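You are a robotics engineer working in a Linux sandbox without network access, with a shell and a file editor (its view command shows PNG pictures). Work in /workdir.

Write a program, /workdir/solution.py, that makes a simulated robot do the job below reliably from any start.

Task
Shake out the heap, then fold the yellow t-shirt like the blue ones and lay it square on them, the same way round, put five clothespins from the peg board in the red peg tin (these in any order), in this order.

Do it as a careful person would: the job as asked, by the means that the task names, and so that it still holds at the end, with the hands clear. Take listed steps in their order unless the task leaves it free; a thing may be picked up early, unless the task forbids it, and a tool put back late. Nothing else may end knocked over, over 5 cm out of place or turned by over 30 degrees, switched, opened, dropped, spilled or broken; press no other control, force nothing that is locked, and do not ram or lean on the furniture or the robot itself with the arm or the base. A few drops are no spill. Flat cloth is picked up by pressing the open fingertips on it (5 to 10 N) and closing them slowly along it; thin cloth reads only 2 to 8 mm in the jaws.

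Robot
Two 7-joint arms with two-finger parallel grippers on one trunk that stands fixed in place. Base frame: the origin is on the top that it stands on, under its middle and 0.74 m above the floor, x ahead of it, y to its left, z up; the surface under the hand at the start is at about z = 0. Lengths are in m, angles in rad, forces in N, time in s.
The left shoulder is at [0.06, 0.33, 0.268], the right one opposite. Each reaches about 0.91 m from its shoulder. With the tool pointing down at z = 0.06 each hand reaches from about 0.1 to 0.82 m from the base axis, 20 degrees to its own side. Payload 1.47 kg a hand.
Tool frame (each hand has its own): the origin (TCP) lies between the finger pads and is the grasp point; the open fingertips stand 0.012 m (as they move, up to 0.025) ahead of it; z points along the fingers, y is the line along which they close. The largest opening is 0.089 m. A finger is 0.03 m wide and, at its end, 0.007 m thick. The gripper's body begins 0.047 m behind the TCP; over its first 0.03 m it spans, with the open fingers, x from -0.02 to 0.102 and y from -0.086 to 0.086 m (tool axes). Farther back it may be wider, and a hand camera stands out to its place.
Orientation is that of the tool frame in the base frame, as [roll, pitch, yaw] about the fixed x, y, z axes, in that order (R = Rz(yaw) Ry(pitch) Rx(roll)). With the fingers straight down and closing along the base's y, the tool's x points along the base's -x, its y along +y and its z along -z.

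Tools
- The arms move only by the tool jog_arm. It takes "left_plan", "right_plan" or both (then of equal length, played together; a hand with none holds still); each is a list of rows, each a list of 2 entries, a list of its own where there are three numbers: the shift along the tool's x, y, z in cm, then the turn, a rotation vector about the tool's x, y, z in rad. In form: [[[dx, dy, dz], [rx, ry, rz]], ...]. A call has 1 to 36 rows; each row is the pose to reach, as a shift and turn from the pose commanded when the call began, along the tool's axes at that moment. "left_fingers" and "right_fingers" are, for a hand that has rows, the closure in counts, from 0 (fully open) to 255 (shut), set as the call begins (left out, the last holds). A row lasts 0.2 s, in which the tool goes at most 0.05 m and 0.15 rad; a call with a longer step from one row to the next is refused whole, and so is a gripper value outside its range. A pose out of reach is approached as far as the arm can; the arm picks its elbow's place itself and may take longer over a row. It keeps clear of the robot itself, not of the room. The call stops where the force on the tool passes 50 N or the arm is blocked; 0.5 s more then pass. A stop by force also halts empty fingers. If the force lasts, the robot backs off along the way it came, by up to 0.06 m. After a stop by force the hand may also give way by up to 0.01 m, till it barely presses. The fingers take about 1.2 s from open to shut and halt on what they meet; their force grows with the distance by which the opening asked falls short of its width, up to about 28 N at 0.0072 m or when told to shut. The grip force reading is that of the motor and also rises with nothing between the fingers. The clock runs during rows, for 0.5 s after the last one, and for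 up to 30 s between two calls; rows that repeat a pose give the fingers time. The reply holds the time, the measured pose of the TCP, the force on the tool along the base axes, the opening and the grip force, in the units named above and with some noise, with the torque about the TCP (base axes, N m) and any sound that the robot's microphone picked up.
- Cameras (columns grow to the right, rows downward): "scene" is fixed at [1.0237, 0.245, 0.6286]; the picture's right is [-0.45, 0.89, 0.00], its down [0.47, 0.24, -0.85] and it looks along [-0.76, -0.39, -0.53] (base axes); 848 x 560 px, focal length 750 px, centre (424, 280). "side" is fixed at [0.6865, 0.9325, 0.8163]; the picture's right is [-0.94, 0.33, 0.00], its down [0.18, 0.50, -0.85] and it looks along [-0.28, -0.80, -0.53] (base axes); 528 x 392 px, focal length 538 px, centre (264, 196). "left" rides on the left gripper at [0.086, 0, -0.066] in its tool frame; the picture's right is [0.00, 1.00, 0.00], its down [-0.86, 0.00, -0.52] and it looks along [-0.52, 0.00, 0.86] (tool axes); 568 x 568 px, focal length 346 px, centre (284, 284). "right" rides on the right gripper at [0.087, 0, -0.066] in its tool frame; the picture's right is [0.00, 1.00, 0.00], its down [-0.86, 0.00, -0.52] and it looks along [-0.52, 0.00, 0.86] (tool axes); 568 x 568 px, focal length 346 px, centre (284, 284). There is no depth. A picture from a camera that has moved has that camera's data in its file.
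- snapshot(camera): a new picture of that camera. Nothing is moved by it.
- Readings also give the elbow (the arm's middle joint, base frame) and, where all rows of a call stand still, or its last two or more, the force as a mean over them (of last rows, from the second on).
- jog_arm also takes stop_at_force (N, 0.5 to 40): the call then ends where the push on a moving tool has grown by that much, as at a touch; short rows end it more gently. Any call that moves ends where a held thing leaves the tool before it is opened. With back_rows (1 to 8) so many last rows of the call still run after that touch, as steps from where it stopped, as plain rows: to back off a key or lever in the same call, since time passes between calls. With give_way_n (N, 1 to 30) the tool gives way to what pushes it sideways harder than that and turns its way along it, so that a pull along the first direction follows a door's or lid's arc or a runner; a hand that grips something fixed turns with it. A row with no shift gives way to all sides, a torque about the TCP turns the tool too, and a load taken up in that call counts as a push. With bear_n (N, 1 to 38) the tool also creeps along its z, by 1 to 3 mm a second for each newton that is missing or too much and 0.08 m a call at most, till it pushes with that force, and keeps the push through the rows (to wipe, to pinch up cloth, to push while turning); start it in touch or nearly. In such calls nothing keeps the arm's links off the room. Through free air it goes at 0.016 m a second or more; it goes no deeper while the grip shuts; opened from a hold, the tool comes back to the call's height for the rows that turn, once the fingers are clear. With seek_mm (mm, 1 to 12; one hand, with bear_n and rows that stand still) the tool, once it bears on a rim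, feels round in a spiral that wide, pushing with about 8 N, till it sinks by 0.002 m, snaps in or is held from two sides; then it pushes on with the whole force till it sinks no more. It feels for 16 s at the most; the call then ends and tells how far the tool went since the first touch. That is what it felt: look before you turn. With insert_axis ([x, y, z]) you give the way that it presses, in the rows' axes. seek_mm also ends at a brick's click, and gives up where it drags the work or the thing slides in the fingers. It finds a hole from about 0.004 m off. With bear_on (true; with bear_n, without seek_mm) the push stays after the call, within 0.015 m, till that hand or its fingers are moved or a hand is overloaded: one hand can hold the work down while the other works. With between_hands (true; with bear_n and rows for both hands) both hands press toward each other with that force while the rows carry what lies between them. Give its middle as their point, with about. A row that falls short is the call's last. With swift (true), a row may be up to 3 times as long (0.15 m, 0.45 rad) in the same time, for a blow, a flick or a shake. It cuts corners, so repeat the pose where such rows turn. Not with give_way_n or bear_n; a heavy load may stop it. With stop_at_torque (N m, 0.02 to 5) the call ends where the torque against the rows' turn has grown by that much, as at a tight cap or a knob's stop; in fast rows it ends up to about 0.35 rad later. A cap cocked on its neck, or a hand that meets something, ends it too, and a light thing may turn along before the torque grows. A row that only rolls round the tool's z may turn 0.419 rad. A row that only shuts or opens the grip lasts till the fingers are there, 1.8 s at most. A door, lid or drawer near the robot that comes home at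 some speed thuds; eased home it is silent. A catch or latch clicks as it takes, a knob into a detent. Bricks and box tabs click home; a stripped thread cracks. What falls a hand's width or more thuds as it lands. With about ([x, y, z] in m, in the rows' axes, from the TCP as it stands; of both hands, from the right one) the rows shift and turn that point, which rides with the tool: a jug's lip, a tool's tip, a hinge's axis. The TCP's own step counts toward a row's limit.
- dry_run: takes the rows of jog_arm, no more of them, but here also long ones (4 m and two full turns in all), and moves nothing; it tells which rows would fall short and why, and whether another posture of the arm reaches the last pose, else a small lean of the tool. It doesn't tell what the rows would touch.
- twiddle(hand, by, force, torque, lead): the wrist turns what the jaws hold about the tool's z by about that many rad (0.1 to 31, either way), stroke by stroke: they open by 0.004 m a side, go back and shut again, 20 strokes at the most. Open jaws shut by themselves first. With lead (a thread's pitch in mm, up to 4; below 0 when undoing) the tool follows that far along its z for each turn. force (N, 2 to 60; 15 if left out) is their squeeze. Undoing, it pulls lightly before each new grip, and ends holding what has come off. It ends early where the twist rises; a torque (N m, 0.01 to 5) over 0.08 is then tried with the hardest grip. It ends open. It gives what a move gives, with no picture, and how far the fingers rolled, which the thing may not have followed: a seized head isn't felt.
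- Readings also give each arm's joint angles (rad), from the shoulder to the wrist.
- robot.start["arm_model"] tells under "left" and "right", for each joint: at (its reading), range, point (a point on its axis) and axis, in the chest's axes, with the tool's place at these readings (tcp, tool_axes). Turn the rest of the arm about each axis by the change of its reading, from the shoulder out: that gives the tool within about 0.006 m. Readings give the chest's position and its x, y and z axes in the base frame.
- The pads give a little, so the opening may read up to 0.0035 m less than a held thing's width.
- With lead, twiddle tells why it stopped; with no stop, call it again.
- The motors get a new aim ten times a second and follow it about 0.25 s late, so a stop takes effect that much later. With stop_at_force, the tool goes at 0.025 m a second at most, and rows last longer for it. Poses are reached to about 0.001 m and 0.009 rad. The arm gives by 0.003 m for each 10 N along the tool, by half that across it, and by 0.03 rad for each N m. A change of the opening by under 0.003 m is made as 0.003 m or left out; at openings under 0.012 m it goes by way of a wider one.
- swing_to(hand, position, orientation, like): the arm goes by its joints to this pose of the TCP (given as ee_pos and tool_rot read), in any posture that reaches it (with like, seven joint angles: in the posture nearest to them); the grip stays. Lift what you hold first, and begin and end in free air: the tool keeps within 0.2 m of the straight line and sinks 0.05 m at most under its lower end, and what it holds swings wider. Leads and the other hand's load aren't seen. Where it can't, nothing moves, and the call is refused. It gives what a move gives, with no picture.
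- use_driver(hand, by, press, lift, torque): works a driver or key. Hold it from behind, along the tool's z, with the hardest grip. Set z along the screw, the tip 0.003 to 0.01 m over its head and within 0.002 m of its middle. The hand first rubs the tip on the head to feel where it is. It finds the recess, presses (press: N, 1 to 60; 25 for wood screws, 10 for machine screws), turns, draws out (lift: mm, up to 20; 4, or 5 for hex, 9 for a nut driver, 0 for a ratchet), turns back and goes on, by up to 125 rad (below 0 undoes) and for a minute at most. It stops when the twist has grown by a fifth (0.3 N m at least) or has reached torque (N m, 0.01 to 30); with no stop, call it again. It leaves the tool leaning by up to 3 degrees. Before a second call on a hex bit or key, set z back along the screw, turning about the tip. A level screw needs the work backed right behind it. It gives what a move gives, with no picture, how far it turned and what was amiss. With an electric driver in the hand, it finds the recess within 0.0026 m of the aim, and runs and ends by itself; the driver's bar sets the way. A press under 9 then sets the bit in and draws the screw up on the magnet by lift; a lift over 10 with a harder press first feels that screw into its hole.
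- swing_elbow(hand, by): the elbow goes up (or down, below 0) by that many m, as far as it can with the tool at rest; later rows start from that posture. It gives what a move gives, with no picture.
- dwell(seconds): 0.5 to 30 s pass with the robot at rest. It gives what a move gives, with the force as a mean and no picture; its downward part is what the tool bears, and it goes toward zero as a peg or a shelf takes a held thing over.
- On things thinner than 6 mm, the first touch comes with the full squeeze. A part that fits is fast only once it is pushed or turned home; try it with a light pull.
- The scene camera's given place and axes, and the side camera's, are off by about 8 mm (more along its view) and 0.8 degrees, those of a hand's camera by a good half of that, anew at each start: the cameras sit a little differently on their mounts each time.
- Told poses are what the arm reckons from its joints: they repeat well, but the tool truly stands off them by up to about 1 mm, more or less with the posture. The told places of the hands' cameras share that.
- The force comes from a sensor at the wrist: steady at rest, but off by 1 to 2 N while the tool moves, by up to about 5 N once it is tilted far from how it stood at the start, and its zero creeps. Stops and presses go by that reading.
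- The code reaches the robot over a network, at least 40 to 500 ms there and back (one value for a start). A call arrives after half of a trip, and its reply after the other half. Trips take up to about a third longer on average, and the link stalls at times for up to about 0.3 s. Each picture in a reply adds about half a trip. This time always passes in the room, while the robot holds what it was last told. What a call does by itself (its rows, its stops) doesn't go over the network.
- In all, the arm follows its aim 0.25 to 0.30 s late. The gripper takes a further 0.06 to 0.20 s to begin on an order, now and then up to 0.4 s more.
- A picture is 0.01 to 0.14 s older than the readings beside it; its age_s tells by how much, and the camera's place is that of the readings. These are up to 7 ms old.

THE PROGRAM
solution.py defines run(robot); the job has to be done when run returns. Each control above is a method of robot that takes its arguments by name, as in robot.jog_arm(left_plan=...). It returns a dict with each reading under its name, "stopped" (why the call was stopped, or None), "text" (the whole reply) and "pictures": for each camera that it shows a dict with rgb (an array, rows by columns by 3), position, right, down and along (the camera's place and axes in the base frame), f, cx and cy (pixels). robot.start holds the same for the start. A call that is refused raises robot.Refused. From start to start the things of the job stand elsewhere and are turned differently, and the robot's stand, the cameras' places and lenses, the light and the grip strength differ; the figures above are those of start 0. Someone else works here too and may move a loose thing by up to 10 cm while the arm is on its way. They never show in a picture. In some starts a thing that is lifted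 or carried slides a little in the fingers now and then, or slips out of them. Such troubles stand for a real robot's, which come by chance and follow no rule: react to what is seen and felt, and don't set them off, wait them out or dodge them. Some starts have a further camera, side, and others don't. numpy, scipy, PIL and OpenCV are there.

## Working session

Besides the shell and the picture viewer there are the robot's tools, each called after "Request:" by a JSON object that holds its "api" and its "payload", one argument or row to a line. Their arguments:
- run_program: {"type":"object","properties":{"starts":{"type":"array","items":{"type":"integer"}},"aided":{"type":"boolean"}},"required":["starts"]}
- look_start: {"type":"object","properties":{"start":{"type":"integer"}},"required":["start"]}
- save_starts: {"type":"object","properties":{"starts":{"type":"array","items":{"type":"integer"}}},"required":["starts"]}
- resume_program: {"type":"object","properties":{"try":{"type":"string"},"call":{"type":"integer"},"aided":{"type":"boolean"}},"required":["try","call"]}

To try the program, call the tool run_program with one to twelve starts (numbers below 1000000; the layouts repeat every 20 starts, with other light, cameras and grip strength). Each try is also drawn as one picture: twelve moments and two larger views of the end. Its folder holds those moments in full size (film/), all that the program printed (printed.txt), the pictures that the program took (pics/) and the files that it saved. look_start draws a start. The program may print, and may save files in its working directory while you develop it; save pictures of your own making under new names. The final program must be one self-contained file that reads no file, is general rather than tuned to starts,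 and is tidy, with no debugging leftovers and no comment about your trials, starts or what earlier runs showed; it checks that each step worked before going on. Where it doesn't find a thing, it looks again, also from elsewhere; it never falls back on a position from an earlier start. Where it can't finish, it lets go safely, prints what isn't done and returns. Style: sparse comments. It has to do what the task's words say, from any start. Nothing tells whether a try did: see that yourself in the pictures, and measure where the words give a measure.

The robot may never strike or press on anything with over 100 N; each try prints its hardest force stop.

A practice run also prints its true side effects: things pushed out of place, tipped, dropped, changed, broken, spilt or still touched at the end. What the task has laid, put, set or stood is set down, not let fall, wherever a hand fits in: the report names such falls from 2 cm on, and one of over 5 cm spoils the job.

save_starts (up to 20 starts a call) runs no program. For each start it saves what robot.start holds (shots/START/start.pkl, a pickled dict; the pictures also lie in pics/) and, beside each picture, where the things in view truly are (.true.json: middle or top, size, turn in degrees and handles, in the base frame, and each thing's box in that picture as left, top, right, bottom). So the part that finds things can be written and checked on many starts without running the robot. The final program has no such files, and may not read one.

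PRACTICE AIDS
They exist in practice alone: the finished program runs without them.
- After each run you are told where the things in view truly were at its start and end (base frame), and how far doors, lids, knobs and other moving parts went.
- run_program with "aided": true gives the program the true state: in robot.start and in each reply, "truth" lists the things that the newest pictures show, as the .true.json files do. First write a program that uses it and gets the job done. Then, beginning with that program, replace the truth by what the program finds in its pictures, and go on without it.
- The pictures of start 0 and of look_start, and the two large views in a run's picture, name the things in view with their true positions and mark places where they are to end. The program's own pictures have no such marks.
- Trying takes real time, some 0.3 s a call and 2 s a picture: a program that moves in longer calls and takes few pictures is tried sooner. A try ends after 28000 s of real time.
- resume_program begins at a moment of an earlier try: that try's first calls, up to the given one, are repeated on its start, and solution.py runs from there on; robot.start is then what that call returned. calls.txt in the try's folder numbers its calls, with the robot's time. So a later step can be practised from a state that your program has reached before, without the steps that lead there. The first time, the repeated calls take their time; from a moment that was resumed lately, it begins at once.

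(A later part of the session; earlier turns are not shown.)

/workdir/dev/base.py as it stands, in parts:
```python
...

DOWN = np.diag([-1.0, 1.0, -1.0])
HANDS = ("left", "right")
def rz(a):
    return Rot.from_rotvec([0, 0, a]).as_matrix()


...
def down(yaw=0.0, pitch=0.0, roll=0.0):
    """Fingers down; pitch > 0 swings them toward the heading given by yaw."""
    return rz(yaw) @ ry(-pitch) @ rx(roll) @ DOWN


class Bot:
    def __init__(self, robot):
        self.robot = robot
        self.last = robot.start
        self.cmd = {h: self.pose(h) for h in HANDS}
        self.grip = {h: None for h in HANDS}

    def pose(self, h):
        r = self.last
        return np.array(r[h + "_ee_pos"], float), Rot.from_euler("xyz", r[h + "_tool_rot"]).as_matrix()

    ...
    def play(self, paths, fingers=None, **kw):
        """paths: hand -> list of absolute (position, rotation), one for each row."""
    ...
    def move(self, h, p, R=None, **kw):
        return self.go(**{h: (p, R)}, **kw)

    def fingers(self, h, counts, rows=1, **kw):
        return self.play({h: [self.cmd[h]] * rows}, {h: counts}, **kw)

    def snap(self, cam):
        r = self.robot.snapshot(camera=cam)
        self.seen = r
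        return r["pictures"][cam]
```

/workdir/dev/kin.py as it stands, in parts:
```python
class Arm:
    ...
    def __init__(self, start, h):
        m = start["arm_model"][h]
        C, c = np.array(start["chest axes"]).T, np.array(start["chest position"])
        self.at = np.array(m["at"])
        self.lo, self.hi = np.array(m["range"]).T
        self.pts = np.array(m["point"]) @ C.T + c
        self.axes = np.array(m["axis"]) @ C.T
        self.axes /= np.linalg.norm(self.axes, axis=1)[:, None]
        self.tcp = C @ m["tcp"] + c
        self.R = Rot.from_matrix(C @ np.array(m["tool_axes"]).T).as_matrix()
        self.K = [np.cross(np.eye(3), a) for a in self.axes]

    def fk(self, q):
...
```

```bash
cd /workdir/dev && python3 - <<'EOF'
s=open('base.py').read()
s=s.replace('DOWN = np.diag([-1.0, 1.0, -1.0])','DOWN = np.diag([1.0, -1.0, -1.0])')
s=s.replace('"""Fingers down; pitch > 0 swings them toward the heading given by yaw."""','"""Fingers down, the camera on the side given by yaw; pitch > 0 swings the fingers to that side."""')
s=s.replace("        self.grip = {h: None for h in HANDS}\n","        self.arm = {h: Arm(robot.start if 'arm_model' in robot.start else MODEL, h) for h in HANDS}\n")
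s+='''
    def joints(self, h):
        return np.array(self.last[h + "_joint angles"], float)

    def posture(self, h, p, R):
        """Joint angles for a pose with the elbow up, and how far they miss it."""
        arm = self.arm[h]
        w = np.asarray(p) - 0.247 * R[:, 2] - arm.pts[0]
        az = np.arctan2(w[1], w[0])
        roll = np.arctan2((rz(-az) @ R)[1, 0], -(rz(-az) @ R)[1, 1])
        sign = -1 if h == "left" else 1
        q = np.array([sign * az, 0, 0, 1.7, 0, 1.4, np.clip(-roll, -2.9, 2.9)])
        q[6] = np.clip(roll, -2.9, 2.9)
        return arm.ik(np.asarray(p, float), R, q, rest=np.zeros(7), iters=60)

    def swing(self, h, p, R):
        q, miss = self.posture(h, p, R)
        self.last = self.robot.swing_to(hand=h, position=[float(v) for v in p], orientation=Rot.from_matrix(R).as_euler("xyz").tolist(), like=q.tolist())
        self.cmd[h] = self.pose(h)
        return self.last


def project(pic, P):
    d = np.asarray(P, float) - pic["position"]
    z = d @ pic["along"]
    return np.stack([pic["cx"] + pic["f"] * (d @ pic["right"]) / z, pic["cy"] + pic["f"] * (d @ pic["down"]) / z], -1)


def ray(pic, uv):
    uv = np.asarray(uv, float)
    return pic["along"] + (uv[..., :1] - pic["cx"]) / pic["f"] * pic["right"] + (uv[..., 1:] - pic["cy"]) / pic["f"] * pic["down"]


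def on_plane(pic, uv, z=0.0):
    d = ray(pic, uv)
    return pic["position"] + d * ((z - pic["position"][2]) / d[..., 2:])
'''
open('base.py','w').write(s)
import pickle
st=pickle.load(open('/workdir/shots/12/start.pkl','rb'))
open('dbg.py','w').write('MODEL = '+repr({k:st[k] for k in ('arm_model','chest axes','chest position')})+'''
np.set_printoptions(precision=3, suppress=True, linewidth=220)


class Log:
    def __init__(self, robot):
        self._r, self.start, self.Refused, self._t0, self._n = robot, robot.start, robot.Refused, time.time(), 0
        self.truth = robot.start.get('truth', [])

    def __getattr__(self, name):
        fn = getattr(self._r, name)

        def call(**kw):
            r = fn(**kw)
            self._n += 1
            self.truth = r.get('truth', self.truth)
            s = f"[{self._n}] {name} real={time.time() - self._t0:.0f} t={r.get('time_s')} "
            s += ' '.join(f'{k}={len(v) if k.endswith("plan") else v}' for k, v in kw.items() if k not in ('position', 'orientation', 'like', 'about'))
            if r.get('stopped'):
                s += ' STOP:' + str(r['stopped'])
            for h in HANDS:
                if (h + '_plan' in kw or kw.get('hand') == h) and h + '_ee_pos' in r:
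                    s += f"\\n      {h[0]} p={r[h + '_ee_pos']} o={r[h + '_opening']} F={r[h + '_wrist_force']} q={r[h + '_joint angles']} ez={r[h + '_elbow'][2]}"
            extra = [l for l in r['text'].split('\\n') if not l.startswith(('left_', 'right_', 'chest', 'time_s', 'taken', 'left joints', 'right joints'))]
            if extra:
                s += '\\n      ' + ' | '.join(extra)
            t = self.tee()
            if t and name != 'snapshot':
                s += f"\\n      tee c={t['own_corners']} n={t['neck']} open={t['lies_open']} top={t['top_z']}"
            print(s, flush=True)
            return r
        return call

    def tee(self):
        return next((t for t in self.truth if 'yellow' in t['name']), None)
''')
EOF
cat > t.py <<'EOF'
for f in ('base','kin','dbg'): exec(open(f'/workdir/dev/{f}.py').read())
import pickle
class R: start=pickle.load(open('/workdir/shots/12/start.pkl','rb'))
b=Bot(R)
for h,p,y,pi in [('left',[.5,.15,.1],0,0),('left',[.5,.15,.1],1.5,0),('left',[.5,.15,.1],-1.5,0),('left',[.4,.15,.6],0,0),('left',[.5,.15,.65],0,.6),('left',[.6,.15,.65],0,1),('left',[.4,.16,.45],0,.546),('left',[.4,.16,.55],0,.546),('left',[.2,.16,.02],0,0),('left',[.15,.16,.02],0,0),
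  ('right',[.5,.15,.02],1.5,0),('right',[.6,.1,.02],0.7,0),('right',[.65,.15,.02],0.7,0.3),('right',[.65,.3,.02],0.8,0.7),('right',[.4,.16,.5],1.57,.546),('right',[.4,.16,.5],0,.546),('right',[.45,0,.5],0,0),('right',[.4,.4,.06],1.1,.7)]:
    t=time.time();q,m=b.posture(h,p,down(y,pi)); print(h,p,y,pi,q,round(m,4),round(time.time()-t,3))
EOF
python3 t.py
```

```text
left [0.5, 0.15, 0.1] 0 0 [ 0.389  0.199  0.     2.193 -0.     0.749  0.389] 0.0004 0.001
left [0.5, 0.15, 0.1] 1.5 0 [ 0.388  0.199 -0.     2.193 -0.     0.749  1.889] 0.0004 0.001
left [0.5, 0.15, 0.1] -1.5 0 [ 0.388  0.199 -0.     2.194 -0.     0.749 -1.111] 0.0004 0.001
left [0.4, 0.15, 0.6] 0 0 [ 0.487  0.214  0.     0.579 -0.     2.342  0.487] 0.0072 0.011
left [0.5, 0.15, 0.65] 0 0.6 [ 0.535 -0.041  0.007  1.034 -0.296  1.616  0.448] 0.0 0.001
left [0.6, 0.15, 0.65] 0 1 [ 0.426 -0.117  0.015  1.427 -0.462  0.932  0.54 ] 0.0 0.003
left [0.4, 0.16, 0.45] 0 0.546 [ 0.57  -0.65   0.045  2.163 -0.298  1.184  0.663] 0.0 0.003
left [0.4, 0.16, 0.55] 0 0.546 [ 0.596 -0.516  0.039  1.772 -0.296  1.438  0.607] 0.0 0.002
left [0.2, 0.16, 0.02] 0 0 [ 0.882 -0.331  0.     3.124 -0.     0.348  0.883] 0.0005 0.001
left [0.15, 0.16, 0.02] 0 0 [ 1.084 -0.452  0.     3.129 -0.     0.377  1.085] 0.0586 0.011
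right [0.5, 0.15, 0.02] 1.5 0 [ 0.824  0.869  0.006  1.366 -0.006  0.906 -0.668] 0.0 0.003
right [0.6, 0.1, 0.02] 0.7 0 [ 0.672  1.038  0.001  1.058 -0.001  1.045 -0.027] 0.0 0.001
right [0.65, 0.15, 0.02] 0.7 0.3 [ 0.68   1.102  0.003  1.041  0.005  0.699 -0.022] 0.0 0.001
right [0.65, 0.3, 0.02] 0.8 0.7 [ 0.821  1.599 -0.008  0.328 -0.015  0.513  0.035] 0.0084 0.011
right [0.4, 0.16, 0.5] 1.57 0.546 [ 0.813  0.172  0.02   1.229  0.364  1.335 -0.751] 0.0 0.003
right [0.4, 0.16, 0.5] 0 0.546 [ 1.193  0.358 -0.044  0.936 -0.48   1.603  1.078] 0.0 0.003
right [0.45, 0, 0.5] 0 0 [ 0.704  0.474 -0.003  0.56   0.002  2.108  0.701] 0.0 0.002
right [0.4, 0.4, 0.06] 1.1 0.7 [ 1.155  1.049 -0.03   1.246 -0.038  0.148  0.085] 0.0 0.002
```

```bash
cd /workdir/dev && cat > e2.py <<'EOF'
def tip(o):
    return 0.025 - 0.013 * (o / 0.089) ** 2

def pinch(b, h, xy, yaw, counts=110):
    o = 0.089 * (1 - counts / 255)
    b.move(h, [xy[0], xy[1], 0.09], down(yaw), fingers={h: counts}, swift=True, step=0.08, turn=0.3)
    b.move(h, [xy[0], xy[1], tip(o) + 0.008], down(yaw), step=0.03)
    b.play({h: [b.cmd[h]] * 4}, bear_n=7)
    b.play({h: [b.cmd[h]] * 6}, {h: 255}, bear_n=7)

def lift_shake_lay(b, h, lay=True):
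    p, R = b.cmd[h]
    b.move(h, [p[0], p[1], 0.2], R)
    b.move(h, [0.56, 0.17, 0.66], down(0, 0.8), swift=True, step=0.08, turn=0.3)
    p, R = b.cmd[h]
    b.play({h: [(p + [0, 0, dz], R) for dz in (-0.12, -0.12, 0, 0, -0.12, -0.12, 0, 0)]}, swift=True)
    b.snap('right')
    t = b.robot.tee()
    low = min(c[2] for c in t['own_corners'])
    L = p[2] - low
    print('hang', L)
    b.move(h, [0.62, 0.17, L + 0.0], down(0, 0.4), swift=True, step=0.08, turn=0.3)
    b.move(h, [max(0.62 - L * 0.9, 0.17), 0.12, 0.05], down(0, 0), step=0.049)
    b.fingers(h, 0)
    p, R = b.cmd[h]
    b.move(h, [p[0], p[1], 0.2], R)
    b.move(h, [0.4, 0.16, 0.5], down(0, 0.546), swift=True, step=0.1, turn=0.3)
    b.snap(h)

def run(robot):
    robot = Log(robot)
    b = Bot(robot)
    t = robot.tee()
    b.swing('right', [0.45, -0.28, 0.42], down(np.pi / 2, np.pi / 2 + 0.4))
    b.swing('left', [0.45, 0.16, 0.4], down(0, 0.546))
    b.snap('left')
    c = t['centre']
    b.move('left', [c[0], c[1], 0.16], down(0), fingers={'left': 90})
    b.move('left', [c[0], c[1], t['top_z'] - 0.02], down(0), step=0.03)
    b.fingers('left', 255)
    lift_shake_lay(b, 'left')
    for k in range(2):
        t = robot.tee()
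        cs = np.array(t['own_corners']); c = cs[np.argmax(cs[:, 0])]
        d = np.array(t['centre'])[:2] - c[:2]; d /= np.linalg.norm(d)
        pinch(b, 'left', c[:2] + d * 0.02, np.pi / 2)
        lift_shake_lay(b, 'left')
EOF
cat > mk.sh <<'EOF'
#!/bin/bash
cd /workdir/dev; cat base.py kin.py dbg.py "$@" > ../solution.py; python3 -m py_compile ../solution.py; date
EOF
chmod +x mk.sh; ./mk.sh e2.py; cat > t.py <<'EOF'
for f in ('base','kin','dbg'): exec(open(f'/workdir/dev/{f}.py').read())
import pickle
class R: start=pickle.load(open('/workdir/shots/12/start.pkl','rb'))
b=Bot(R)
for h,p,y,pi in [('right',[0.45, -0.28, 0.42],np.pi/2,np.pi/2+.4),('right',[0.55, -0.2, 0.42],np.pi/2,np.pi/2+.4),('right',[0.45, -0.2, 0.45],1.2,np.pi/2+.3),('left',[.56,.17,.66],0,.8),('left',[.62,.17,.58],0,.4),('left',[.17,.12,.05],0,0)]:
    t=time.time();q,m=b.posture(h,p,down(y,pi)); print(h,p,y,pi,q,round(m,4),b.arm[h].fk(q)[2][[3,4]])
EOF
python3 t.py
```

```text
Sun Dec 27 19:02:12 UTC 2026
right [0.45, -0.28, 0.42] 1.5707963267948966 1.9707963267948965 [-0.546  0.118  0.012  2.23   1.506  2.223 -2.258] 0.0001 [[ 0.134 -0.374  0.553]
 [ 0.391 -0.526  0.368]]
right [0.55, -0.2, 0.42] 1.5707963267948966 1.9707963267948965 [-0.315  0.296  0.06   1.996  1.71   2.008 -2.206] 0.0001 [[ 0.19  -0.369  0.533]
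 [ 0.489 -0.445  0.365]]
right [0.45, -0.2, 0.45] 1.2 1.8707963267948966 [-0.228 -0.407 -0.078  2.604  1.83   1.673 -2.197] 0.0001 [[-0.007 -0.318  0.558]
 [ 0.302 -0.41   0.42 ]]
left [0.56, 0.17, 0.66] 0 0.8 [ 0.436 -0.084  0.005  1.209 -0.325  1.281  0.414] 0.0 [[0.085 0.318 0.565]
 [0.334 0.2   0.782]]
left [0.62, 0.17, 0.58] 0 0.4 [ 0.344  0.679 -0.04   0.089 -0.105  1.976  0.254] 0.0122 [[0.272 0.256 0.463]
 [0.443 0.193 0.763]]
left [0.17, 0.12, 0.05] 0 0 [ 1.088 -0.435  0.     3.058 -0.     0.518  1.089] 0.0001 [[0.025 0.397 0.556]
 [0.135 0.187 0.297]]
```

Request:
{"api": "run_program", "payload": {
  "starts": [12,3,2,10],
  "aided": true
}}

```text
start 12: the program crashed; ended at 0 s after 1 calls; force stops 0; side effects: none; picture: runs/004_start12/film.png
truly, at the start (base frame, m): yellow t-shirt middle [0.549, 0.137, 0.032], its own corners (two of the hem, then the upper outer ends) [[0.545, 0.216, 0.001], [0.553, 0.144, 0.001], [0.451, 0.087, 0.001], [0.626, 0.192, 0.001]], the middle of its top edge [0.526, 0.052, 0.006], 21% lying open; clothespin middle [0.646, -0.127, 0.016], turned 166.0 degrees; peg tin top [0.348, -0.125, 0.004], turned 94.0 degrees; clothespin middle [0.632, -0.172, 0.016], turned -8.0 degrees; clothespin middle [0.612, -0.312, 0.016], turned -6.0 degrees; clothespin middle [0.613, -0.264, 0.016], turned -13.0 degrees; clothespin middle [0.628, -0.219, 0.016], turned 171.0 degrees; washing tub middle [0.368, -0.312, 0.035], turned -1.0 degrees; red peg tin middle [0.348, -0.125, 0.025], turned 94.0 degrees; peg board middle [0.626, -0.219, 0.004], turned -10.0 degrees
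truly, at the end (base frame, m): yellow t-shirt middle [0.549, 0.137, 0.032], its own corners (two of the hem, then the upper outer ends) [[0.545, 0.216, 0.001], [0.553, 0.144, 0.001], [0.451, 0.087, 0.001], [0.626, 0.192, 0.001]], the middle of its top edge [0.526, 0.052, 0.006], 21% lying open; clothespin middle [0.646, -0.127, 0.016], turned 166.0 degrees; peg tin top [0.348, -0.125, 0.004], turned 94.0 degrees; clothespin middle [0.632, -0.172, 0.016], turned -8.0 degrees; clothespin middle [0.612, -0.312, 0.016], turned -6.0 degrees; clothespin middle [0.613, -0.264, 0.016], turned -13.0 degrees; clothespin middle [0.628, -0.219, 0.016], turned 171.0 degrees; washing tub middle [0.368, -0.312, 0.035], turned -1.0 degrees; red peg tin middle [0.348, -0.125, 0.025], turned 94.0 degrees; peg board middle [0.626, -0.219, 0.004], turned -10.0 degrees
Traceback (most recent call last):
  File "solution.py", line 238, in run
    b.swing('right', [0.45, -0.28, 0.42], down(np.pi / 2, np.pi / 2 + 0.4))
    ~~~~~~~^^^^^^^^^^^^^^^^^^^^^^^^^^^^^^^^^^^^^^^^^^^^^^^^^^^^^^^^^^^^^^^^
  File "solution.py", line 112, in swing
    self.last = self.robot.swing_to(hand=h, position=[float(v) for v in p], orientation=Rot.from_matrix(R).as_euler("xyz").tolist(), like=q.tolist())
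                ~~~~~~~~~~~~~~~~~~~^^^^^^^^^^^^^^^^^^^^^^^^^^^^^^^^^^^^^^^^^^^^^^^^^^^^^^^^^^^^^^^^^^^^^^^^^^^^^^^^^^^^^^^^^^^^^^^^^^^^^^^^^^^^^^^^^^
  File "solution.py", line 183, in call
    r = fn(**kw)
Refused: it found no way there; nothing moved

start 3: the program crashed; ended at 0 s after 1 calls; force stops 0; side effects: none; picture: runs/004_start3/film.png
truly, at the start (base frame, m): yellow t-shirt middle [0.527, 0.139, 0.035], its own corners (two of the hem, then the upper outer ends) [[0.483, 0.147, 0.001], [0.533, 0.167, 0.002], [0.643, 0.149, 0.001], [0.487, 0.082, 0.001]], the middle of its top edge [0.557, 0.14, 0.057], 18% lying open; clothespin middle [0.678, -0.109, 0.016], turned 170.0 degrees; peg tin top [0.321, -0.098, 0.004], turned 81.0 degrees; clothespin middle [0.667, -0.155, 0.016], turned -4.0 degrees; clothespin middle [0.655, -0.248, 0.016], turned -9.0 degrees; clothespin middle [0.666, -0.202, 0.016], turned 175.0 degrees; clothespin middle [0.657, -0.296, 0.016], turned -2.0 degrees; washing tub middle [0.369, -0.331, 0.035], turned -1.0 degrees; red peg tin middle [0.321, -0.098, 0.025], turned 81.0 degrees; peg board middle [0.664, -0.202, 0.004], turned -6.0 degrees
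truly, at the end (base frame, m): yellow t-shirt middle [0.527, 0.139, 0.035], its own corners (two of the hem, then the upper outer ends) [[0.483, 0.147, 0.001], [0.533, 0.167, 0.002], [0.643, 0.149, 0.001], [0.487, 0.082, 0.001]], the middle of its top edge [0.557, 0.14, 0.057], 18% lying open; clothespin middle [0.678, -0.109, 0.016], turned 170.0 degrees; peg tin top [0.321, -0.098, 0.004], turned 81.0 degrees; clothespin middle [0.667, -0.155, 0.016], turned -4.0 degrees; clothespin middle [0.655, -0.248, 0.016], turned -9.0 degrees; clothespin middle [0.666, -0.202, 0.016], turned 175.0 degrees; clothespin middle [0.657, -0.296, 0.016], turned -2.0 degrees; washing tub middle [0.369, -0.331, 0.035], turned -1.0 degrees; red peg tin middle [0.321, -0.098, 0.025], turned 81.0 degrees; peg board middle [0.664, -0.202, 0.004], turned -6.0 degrees
Traceback (most recent call last):
  File "solution.py", line 238, in run
    b.swing('right', [0.45, -0.28, 0.42], down(np.pi / 2, np.pi / 2 + 0.4))
    ~~~~~~~^^^^^^^^^^^^^^^^^^^^^^^^^^^^^^^^^^^^^^^^^^^^^^^^^^^^^^^^^^^^^^^^
  File "solution.py", line 112, in swing
    self.last = self.robot.swing_to(hand=h, position=[float(v) for v in p], orientation=Rot.from_matrix(R).as_euler("xyz").tolist(), like=q.tolist())
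                ~~~~~~~~~~~~~~~~~~~^^^^^^^^^^^^^^^^^^^^^^^^^^^^^^^^^^^^^^^^^^^^^^^^^^^^^^^^^^^^^^^^^^^^^^^^^^^^^^^^^^^^^^^^^^^^^^^^^^^^^^^^^^^^^^^^^^
  File "solution.py", line 183, in call
    r = fn(**kw)
Refused: it found no way there; nothing moved

start 2: the program crashed; ended at 1 s after 1 calls; force stops 0; side effects: none; picture: runs/004_start2/film.png
truly, at the start (base frame, m): yellow t-shirt middle [0.531, 0.143, 0.032], its own corners (two of the hem, then the upper outer ends) [[0.535, 0.064, 0.001], [0.527, 0.136, 0.001], [0.629, 0.192, 0.001], [0.454, 0.088, 0.001]], the middle of its top edge [0.554, 0.228, 0.006], 20% lying open; clothespin middle [0.601, -0.207, 0.016], turned -20.0 degrees; peg tin top [0.361, -0.105, 0.004], turned 80.0 degrees; clothespin middle [0.594, -0.254, 0.016], turned -13.0 degrees; clothespin middle [0.62, -0.163, 0.016], turned 164.0 degrees; clothespin middle [0.63, -0.117, 0.016], turned -15.0 degrees; clothespin middle [0.649, -0.074, 0.016], turned 159.0 degrees; red peg tin middle [0.361, -0.105, 0.025], turned 80.0 degrees; washing tub middle [0.316, -0.322, 0.035], turned -2.0 degrees; peg board middle [0.618, -0.163, 0.004], turned -17.0 degrees
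truly, at the end (base frame, m): yellow t-shirt middle [0.531, 0.143, 0.032], its own corners (two of the hem, then the upper outer ends) [[0.535, 0.064, 0.001], [0.527, 0.136, 0.001], [0.629, 0.192, 0.001], [0.454, 0.088, 0.001]], the middle of its top edge [0.554, 0.228, 0.006], 20% lying open; clothespin middle [0.601, -0.207, 0.016], turned -20.0 degrees; peg tin top [0.361, -0.105, 0.004], turned 80.0 degrees; clothespin middle [0.594, -0.254, 0.016], turned -13.0 degrees; clothespin middle [0.62, -0.163, 0.016], turned 164.0 degrees; clothespin middle [0.63, -0.117, 0.016], turned -15.0 degrees; clothespin middle [0.649, -0.074, 0.016], turned 159.0 degrees; red peg tin middle [0.361, -0.105, 0.025], turned 80.0 degrees; washing tub middle [0.316, -0.322, 0.035], turned -2.0 degrees; peg board middle [0.618, -0.163, 0.004], turned -17.0 degrees
Traceback (most recent call last):
  File "solution.py", line 238, in run
    b.swing('right', [0.45, -0.28, 0.42], down(np.pi / 2, np.pi / 2 + 0.4))
    ~~~~~~~^^^^^^^^^^^^^^^^^^^^^^^^^^^^^^^^^^^^^^^^^^^^^^^^^^^^^^^^^^^^^^^^
  File "solution.py", line 112, in swing
    self.last = self.robot.swing_to(hand=h, position=[float(v) for v in p], orientation=Rot.from_matrix(R).as_euler("xyz").tolist(), like=q.tolist())
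                ~~~~~~~~~~~~~~~~~~~^^^^^^^^^^^^^^^^^^^^^^^^^^^^^^^^^^^^^^^^^^^^^^^^^^^^^^^^^^^^^^^^^^^^^^^^^^^^^^^^^^^^^^^^^^^^^^^^^^^^^^^^^^^^^^^^^^
  File "solution.py", line 183, in call
    r = fn(**kw)
Refused: it found no way there; nothing moved

start 10: the program crashed; ended at 0 s after 1 calls; force stops 0; side effects: none; picture: runs/004_start10/film.png
truly, at the start (base frame, m): yellow t-shirt middle [0.553, 0.14, 0.035], its own corners (two of the hem, then the upper outer ends) [[0.597, 0.133, 0.001], [0.547, 0.113, 0.002], [0.437, 0.13, 0.001], [0.593, 0.198, 0.001]], the middle of its top edge [0.523, 0.14, 0.057], 18% lying open; clothespin middle [0.679, -0.135, 0.016], turned 163.0 degrees; peg tin top [0.363, -0.094, 0.004], turned 66.0 degrees; clothespin middle [0.634, -0.269, 0.016], turned 161.0 degrees; clothespin middle [0.647, -0.223, 0.016], turned -20.0 degrees; clothespin middle [0.669, -0.182, 0.016], turned 156.0 degrees; clothespin middle [0.611, -0.31, 0.016], turned -25.0 degrees; washing tub middle [0.346, -0.326, 0.035], turned 4.0 degrees; red peg tin middle [0.363, -0.094, 0.025], turned 66.0 degrees; folded blue t-shirt middle [0.54, 0.45, 0.031], turned 85.0 degrees; folded blue t-shirt middle [0.542, 0.463, 0.01], turned 82.0 degrees; peg board middle [0.649, -0.224, 0.004], turned 159.0 degrees
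truly, at the end (base frame, m): yellow t-shirt middle [0.553, 0.14, 0.035], its own corners (two of the hem, then the upper outer ends) [[0.597, 0.133, 0.001], [0.547, 0.113, 0.002], [0.437, 0.13, 0.001], [0.593, 0.198, 0.001]], the middle of its top edge [0.523, 0.14, 0.057], 18% lying open; clothespin middle [0.679, -0.135, 0.016], turned 163.0 degrees; peg tin top [0.363, -0.094, 0.004], turned 66.0 degrees; clothespin middle [0.634, -0.269, 0.016], turned 161.0 degrees; clothespin middle [0.647, -0.223, 0.016], turned -20.0 degrees; clothespin middle [0.669, -0.182, 0.016], turned 156.0 degrees; clothespin middle [0.611, -0.31, 0.016], turned -25.0 degrees; washing tub middle [0.346, -0.326, 0.035], turned 4.0 degrees; red peg tin middle [0.363, -0.094, 0.025], turned 66.0 degrees; folded blue t-shirt middle [0.54, 0.45, 0.031], turned 85.0 degrees; folded blue t-shirt middle [0.542, 0.463, 0.01], turned 82.0 degrees; peg board middle [0.649, -0.224, 0.004], turned 159.0 degrees
Traceback (most recent call last):
  File "solution.py", line 238, in run
    b.swing('right', [0.45, -0.28, 0.42], down(np.pi / 2, np.pi / 2 + 0.4))
    ~~~~~~~^^^^^^^^^^^^^^^^^^^^^^^^^^^^^^^^^^^^^^^^^^^^^^^^^^^^^^^^^^^^^^^^
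  File "solution.py", line 112, in swing
    self.last = self.robot.swing_to(hand=h, position=[float(v) for v in p], orientation=Rot.from_matrix(R).as_euler("xyz").tolist(), like=q.tolist())
                ~~~~~~~~~~~~~~~~~~~^^^^^^^^^^^^^^^^^^^^^^^^^^^^^^^^^^^^^^^^^^^^^^^^^^^^^^^^^^^^^^^^^^^^^^^^^^^^^^^^^^^^^^^^^^^^^^^^^^^^^^^^^^^^^^^^^^
  File "solution.py", line 183, in call
    r = fn(**kw)
Refused: it found no way there; nothing moved
```

```bash
ls /workdir/runs
```

```text
002_start13
003_start12
004_start10
004_start12
004_start2
004_start3
```

```bash
cd /workdir/dev && cat > base.py <<'EOF'
import time
import numpy as np
import cv2
from scipy.spatial.transform import Rotation as Rot

DOWN = np.diag([1.0, -1.0, -1.0])
HANDS = ("left", "right")


def rot(v):
    return Rot.from_rotvec(v).as_matrix()


def rz(a):
    return rot([0, 0, a])


def wrap(a):
    return (a + np.pi) % (2 * np.pi) - np.pi


def unit(v):
    v = np.asarray(v, float)
    return v / max(np.linalg.norm(v), 1e-9)


def heading(v):
    return np.arctan2(v[1], v[0])


def down(yaw=0.0, pitch=0.0, toward=None):
    """Fingers down with the camera on the side given by yaw, then swung by pitch toward a heading."""
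    a = yaw if toward is None else toward
    return rot([pitch * np.sin(a), -pitch * np.cos(a), 0]) @ rz(yaw) @ DOWN


def split(R):
    """A tool rotation as its yaw and the rotation vector of its lean."""
    axis = np.cross([0, 0, -1.0], R[:, 2])
    lean = unit(axis) * np.arctan2(np.linalg.norm(axis), -R[2, 2])
    return heading(rot(-lean) @ R[:, 0]), lean


def project(pic, P):
    d = np.asarray(P, float) - pic["position"]
    z = d @ pic["along"]
    return np.stack([pic["cx"] + pic["f"] * (d @ pic["right"]) / z, pic["cy"] + pic["f"] * (d @ pic["down"]) / z], -1)


def ray(pic, uv):
    uv = np.asarray(uv, float)
    return pic["along"] + (uv[..., :1] - pic["cx"]) / pic["f"] * pic["right"] + (uv[..., 1:] - pic["cy"]) / pic["f"] * pic["down"]


def on_plane(pic, uv, z=0.0):
    d = ray(pic, uv)
    return pic["position"] + d * ((z - pic["position"][2]) / d[..., 2:])


class Bot:
    def __init__(self, robot):
        self.robot = robot
        self.last = robot.start
        self.cmd = {h: self.pose(h) for h in HANDS}
        self.arm = {h: Arm(robot.start if 'arm_model' in robot.start else MODEL, h) for h in HANDS}

    def pose(self, h):
        r = self.last
        return np.array(r[h + "_ee_pos"], float), Rot.from_euler("xyz", r[h + "_tool_rot"]).as_matrix()

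    def opening(self, h):
        return self.last[h + "_opening"]

    def force(self, h):
        return np.array(self.last[h + "_wrist_force"], float)

    def joints(self, h):
        return np.array(self.last[h + "_joint angles"], float)

    def azimuth(self, h, p, R=DOWN):
        return heading(np.asarray(p) - 0.247 * R[:, 2] - self.arm[h].pts[0])

    def play(self, paths, fingers=None, **kw):
        """paths: for each hand a list of absolute (position, rotation), one a row."""
        n = max(len(p) for p in paths.values())
        for s in range(0, n, 36):
            args = dict(kw)
            for h, path in paths.items():
                path = (list(path) + [path[-1]] * (n - len(path)))[s:s + 36]
                p0, R0 = self.cmd[h]
                args[h + "_plan"] = [[(R0.T @ (p - p0) * 100).tolist(), Rot.from_matrix(R0.T @ R).as_rotvec().tolist()] for p, R in path]
                self.cmd[h] = path[-1]
                if fingers and h in fingers and s == 0:
                    args[h + "_fingers"] = int(fingers[h])
            self.last = self.robot.jog_arm(**args)
            for h in paths:
                p, R = self.pose(h)
                off = np.linalg.norm(p - self.cmd[h][0]) > 0.004 or Rot.from_matrix(R.T @ self.cmd[h][1]).magnitude() > 0.03
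                if self.last["stopped"] or "bear_n" in kw or off:
                    self.cmd[h] = (p, R)
            if self.last["stopped"]:
                break
        return self.last

    def rows(self, h, start, goal, n):
        """n poses from start to goal, turning the way that the wrist allows."""
        (p0, R0), (p1, R1) = start, goal
        (y0, l0), (y1, l1) = split(R0), split(R1)
        a0, a1 = self.azimuth(h, p0, R0), self.azimuth(h, p1, R1)
        if start is self.cmd[h]:
            q = self.joints(h)
            a0 += 0.5 * (q[6] if h == "left" else -q[6])
        y0, y1 = a0 + wrap(y0 - a0), a1 + wrap(y1 - a1)
        return [(p0 + (p1 - p0) * t, rot(l0 + (l1 - l0) * t) @ rz(y0 + (y1 - y0) * t) @ DOWN) for t in np.arange(1, n + 1) / n]

    def route(self, ways, step=0.048, turn=0.14):
        """Rows through waypoints; ways holds an equally long list of (position, rotation or None) for each hand."""
        paths, at = {h: [] for h in ways}, dict(self.cmd)
        for k in range(len(next(iter(ways.values())))):
            goal = {h: (np.array(w[k][0], float), at[h][1] if w[k][1] is None else w[k][1]) for h, w in ways.items()}
            n = 1
            for h in ways:
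                Rs = [at[h][1]] + [R for _, R in self.rows(h, at[h], goal[h], 8)]
                angle = 8 * max(Rot.from_matrix(A.T @ B).magnitude() for A, B in zip(Rs, Rs[1:]))
                n = max(n, int(np.ceil(max(np.linalg.norm(goal[h][0] - at[h][0]) / step, angle / turn))))
            for h in ways:
                paths[h] += self.rows(h, at[h], goal[h], n)
                at[h] = goal[h]
        return paths

    def go(self, ways, fast=False, step=None, fingers=None, hold=0, **kw):
        if fast:
            kw["swift"] = True
        paths = self.route(ways, step or (0.09 if fast else 0.048), 0.36 if fast else 0.14)
        return self.play({h: p + p[-1:] * hold for h, p in paths.items()}, fingers, **kw)

    def move(self, h, p, R=None, **kw):
        return self.go({h: [(p, R)]}, **kw)

    def fingers(self, h, counts, rows=1, **kw):
        return self.play({h: [self.cmd[h]] * rows}, {h: counts}, **kw)

    def snap(self, cam):
        return self.robot.snapshot(camera=cam)["pictures"][cam]

    def posture(self, h, p, R):
        """Joint angles for a pose with the elbow up, and how far they miss it."""
        az, sign = self.azimuth(h, p, R), -1 if h == "left" else 1
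        q = np.array([sign * az, 0, 0, 1.7, 0, 1.4, np.clip(sign * wrap(az - split(R)[0]), -2.9, 2.9)])
        return self.arm[h].ik(np.asarray(p, float), R, q, rest=np.zeros(7), iters=60)

    def swing(self, h, p, R):
        q, miss = self.posture(h, p, R)
        try:
            self.last = self.robot.swing_to(hand=h, position=[float(v) for v in p], orientation=Rot.from_matrix(R).as_euler("xyz").tolist(), like=q.tolist())
        except self.robot.Refused:
            return False
        self.cmd[h] = self.pose(h)
        return True


EOF
python3 - <<'EOF'
s=open('/workdir/dev/dbg.py').read()
s=s.replace("            r = fn(**kw)\n","            try:\n                r = fn(**kw)\n            except self.Refused as e:\n                self._n += 1\n                log('REFUSED', name, e)\n                raise\n")
s=s.replace("print(s, flush=True)","log(s)")
s=s.replace("class Log:","def log(*a):\n    with open('log.txt', 'a') as f:\n        print(*a, file=f)\n\n\nclass Log:")
open('/workdir/dev/dbg.py','w').write(s)
EOF
cat > e2.py <<'EOF'
def tip(o):
    return 0.025 - 0.013 * (o / 0.089) ** 2

def pinch(b, h, xy, yaw, counts=110):
    o = 0.089 * (1 - counts / 255)
    b.move(h, [xy[0], xy[1], 0.09], down(yaw), fingers={h: counts}, fast=True)
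    b.move(h, [xy[0], xy[1], tip(o) + 0.008], down(yaw), step=0.03)
    b.play({h: [b.cmd[h]] * 4}, bear_n=7)
    b.play({h: [b.cmd[h]] * 6}, {h: 255}, bear_n=7)

def lift_shake_lay(b, h, lay=True):
    p, R = b.cmd[h]
    b.go({h: [([p[0], p[1], 0.2], R), ([0.56, 0.17, 0.66], down(0, 0.8))]}, fast=True, step=0.07)
    p, R = b.cmd[h]
    b.play({h: [(p + [0, 0, dz], R) for dz in (-0.12, -0.12, 0, 0, -0.12, -0.12, 0, 0)]}, swift=True)
    b.snap('right')
    t = b.robot.tee()
    low = min(c[2] for c in t['own_corners'])
    L = p[2] - low
    log('hang', L)
    b.go({h: [([0.62, 0.17, L], down(0, 0.5)), ([max(0.62 - L * 0.9, 0.17), 0.12, 0.05], down(0, 0))]})
    b.fingers(h, 0)
    p, R = b.cmd[h]
    b.go({h: [([p[0], p[1], 0.2], R), ([0.4, 0.16, 0.5], down(0, 0.546))]}, fast=True)
    b.snap(h)

def run(robot):
    robot = Log(robot)
    b = Bot(robot)
    t = robot.tee()
    b.go({'left': [([0.45, 0.16, 0.4], down(0, 0.0))], 'right': [([0.45, -0.28, 0.4], down(0.3, 0.0))]}, fast=True)
    b.swing('right', [0.45, -0.28, 0.4], down(0.3))
    b.go({'left': [([0.45, 0.16, 0.4], down(0, 0.546))], 'right': [([0.55, -0.2, 0.42], down(np.pi / 2, np.pi / 2 + 0.4))]}, fast=True)
    b.snap('left')
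    c = t['centre']
    b.move('left', [c[0], c[1], 0.16], down(0), fingers={'left': 90})
    b.move('left', [c[0], c[1], t['top_z'] - 0.02], down(0), step=0.03)
    b.fingers('left', 255)
    lift_shake_lay(b, 'left')
    for k in range(2):
        t = robot.tee()
        cs = np.array(t['own_corners']); c = cs[np.argmax(cs[:, 0])]
        d = np.array(t['centre'])[:2] - c[:2]; d /= np.linalg.norm(d)
        pinch(b, 'left', c[:2] + d * 0.02, np.pi / 2)
        lift_shake_lay(b, 'left')
EOF
./mk.sh e2.py
```

```text
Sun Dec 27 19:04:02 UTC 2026
```

Request:
{"api": "run_program", "payload": {
  "starts": [12,3,2],
  "aided": true
}}

```text
start 12: the program ran to its end; ended at 71 s after 36 calls; force stops 0; side effects: none; picture: runs/005_start12/film.png
truly, at the start (base frame, m): yellow t-shirt middle [0.549, 0.137, 0.032], its own corners (two of the hem, then the upper outer ends) [[0.545, 0.216, 0.001], [0.553, 0.144, 0.001], [0.451, 0.087, 0.001], [0.626, 0.192, 0.001]], the middle of its top edge [0.526, 0.052, 0.006], 21% lying open; clothespin middle [0.646, -0.127, 0.016], turned 166.0 degrees; peg tin top [0.348, -0.125, 0.004], turned 94.0 degrees; clothespin middle [0.632, -0.172, 0.016], turned -8.0 degrees; clothespin middle [0.612, -0.312, 0.016], turned -6.0 degrees; clothespin middle [0.613, -0.264, 0.016], turned -13.0 degrees; clothespin middle [0.628, -0.219, 0.016], turned 171.0 degrees; washing tub middle [0.368, -0.312, 0.035], turned -1.0 degrees; red peg tin middle [0.348, -0.125, 0.025], turned 94.0 degrees; peg board middle [0.626, -0.219, 0.004], turned -10.0 degrees
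truly, at the end (base frame, m): yellow t-shirt middle [0.432, 0.167, 0.018], its own corners (two of the hem, then the upper outer ends) [[0.45, 0.024, 0.002], [0.629, 0.213, 0.002], [0.576, 0.21, 0.001], [0.24, 0.122, 0.015]], the middle of its top edge [0.412, 0.089, 0.003], 37% lying open; clothespin middle [0.646, -0.127, 0.016], turned 166.0 degrees; peg tin top [0.348, -0.125, 0.004], turned 94.0 degrees; clothespin middle [0.632, -0.172, 0.016], turned -8.0 degrees; clothespin middle [0.612, -0.312, 0.016], turned -6.0 degrees; clothespin middle [0.613, -0.264, 0.016], turned -13.0 degrees; clothespin middle [0.628, -0.219, 0.016], turned 171.0 degrees; peg board middle [0.626, -0.219, 0.004], turned -10.0 degrees

start 3: the program ran to its end; ended at 79 s after 36 calls; force stops 0; side effects: none; picture: runs/005_start3/film.png
truly, at the start (base frame, m): yellow t-shirt middle [0.527, 0.139, 0.035], its own corners (two of the hem, then the upper outer ends) [[0.483, 0.147, 0.001], [0.533, 0.167, 0.002], [0.643, 0.149, 0.001], [0.487, 0.082, 0.001]], the middle of its top edge [0.557, 0.14, 0.057], 18% lying open; clothespin middle [0.678, -0.109, 0.016], turned 170.0 degrees; peg tin top [0.321, -0.098, 0.004], turned 81.0 degrees; clothespin middle [0.667, -0.155, 0.016], turned -4.0 degrees; clothespin middle [0.655, -0.248, 0.016], turned -9.0 degrees; clothespin middle [0.666, -0.202, 0.016], turned 175.0 degrees; clothespin middle [0.657, -0.296, 0.016], turned -2.0 degrees; washing tub middle [0.369, -0.331, 0.035], turned -1.0 degrees; red peg tin middle [0.321, -0.098, 0.025], turned 81.0 degrees; peg board middle [0.664, -0.202, 0.004], turned -6.0 degrees
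truly, at the end (base frame, m): yellow t-shirt middle [0.41, 0.153, 0.016], its own corners (two of the hem, then the upper outer ends) [[0.461, 0.192, 0.009], [0.54, 0.17, 0.002], [0.62, 0.167, 0.01], [0.204, 0.1, 0.013]], the middle of its top edge [0.415, 0.139, 0.046], 31% lying open; clothespin middle [0.678, -0.109, 0.016], turned 170.0 degrees; peg tin top [0.321, -0.098, 0.004], turned 81.0 degrees; clothespin middle [0.667, -0.155, 0.016], turned -4.0 degrees; clothespin middle [0.655, -0.248, 0.016], turned -9.0 degrees; clothespin middle [0.666, -0.202, 0.016], turned 175.0 degrees; clothespin middle [0.657, -0.296, 0.016], turned -2.0 degrees; peg board middle [0.664, -0.202, 0.004], turned -6.0 degrees

start 2: the program ran to its end; ended at 90 s after 36 calls; force stops 0; side effects: none; picture: runs/005_start2/film.png
truly, at the start (base frame, m): yellow t-shirt middle [0.531, 0.143, 0.032], its own corners (two of the hem, then the upper outer ends) [[0.535, 0.064, 0.001], [0.527, 0.136, 0.001], [0.629, 0.192, 0.001], [0.454, 0.088, 0.001]], the middle of its top edge [0.554, 0.228, 0.006], 20% lying open; clothespin middle [0.601, -0.207, 0.016], turned -20.0 degrees; peg tin top [0.361, -0.105, 0.004], turned 80.0 degrees; clothespin middle [0.594, -0.254, 0.016], turned -13.0 degrees; clothespin middle [0.62, -0.163, 0.016], turned 164.0 degrees; clothespin middle [0.63, -0.117, 0.016], turned -15.0 degrees; clothespin middle [0.649, -0.074, 0.016], turned 159.0 degrees; red peg tin middle [0.361, -0.105, 0.025], turned 80.0 degrees; washing tub middle [0.316, -0.322, 0.035], turned -2.0 degrees; peg board middle [0.618, -0.163, 0.004], turned -17.0 degrees
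truly, at the end (base frame, m): yellow t-shirt middle [0.437, 0.15, 0.012], its own corners (two of the hem, then the upper outer ends) [[0.619, 0.234, 0.002], [0.525, 0.095, 0.032], [0.189, 0.106, 0.023], [0.601, 0.168, 0.011]], the middle of its top edge [0.37, 0.097, 0.002], 33% lying open; clothespin middle [0.601, -0.207, 0.016], turned -20.0 degrees; peg tin top [0.361, -0.105, 0.004], turned 80.0 degrees; clothespin middle [0.594, -0.254, 0.016], turned -13.0 degrees; clothespin middle [0.62, -0.163, 0.016], turned 164.0 degrees; clothespin middle [0.63, -0.117, 0.016], turned -15.0 degrees; clothespin middle [0.649, -0.074, 0.016], turned 159.0 degrees; peg board middle [0.618, -0.163, 0.004], turned -17.0 degrees
```

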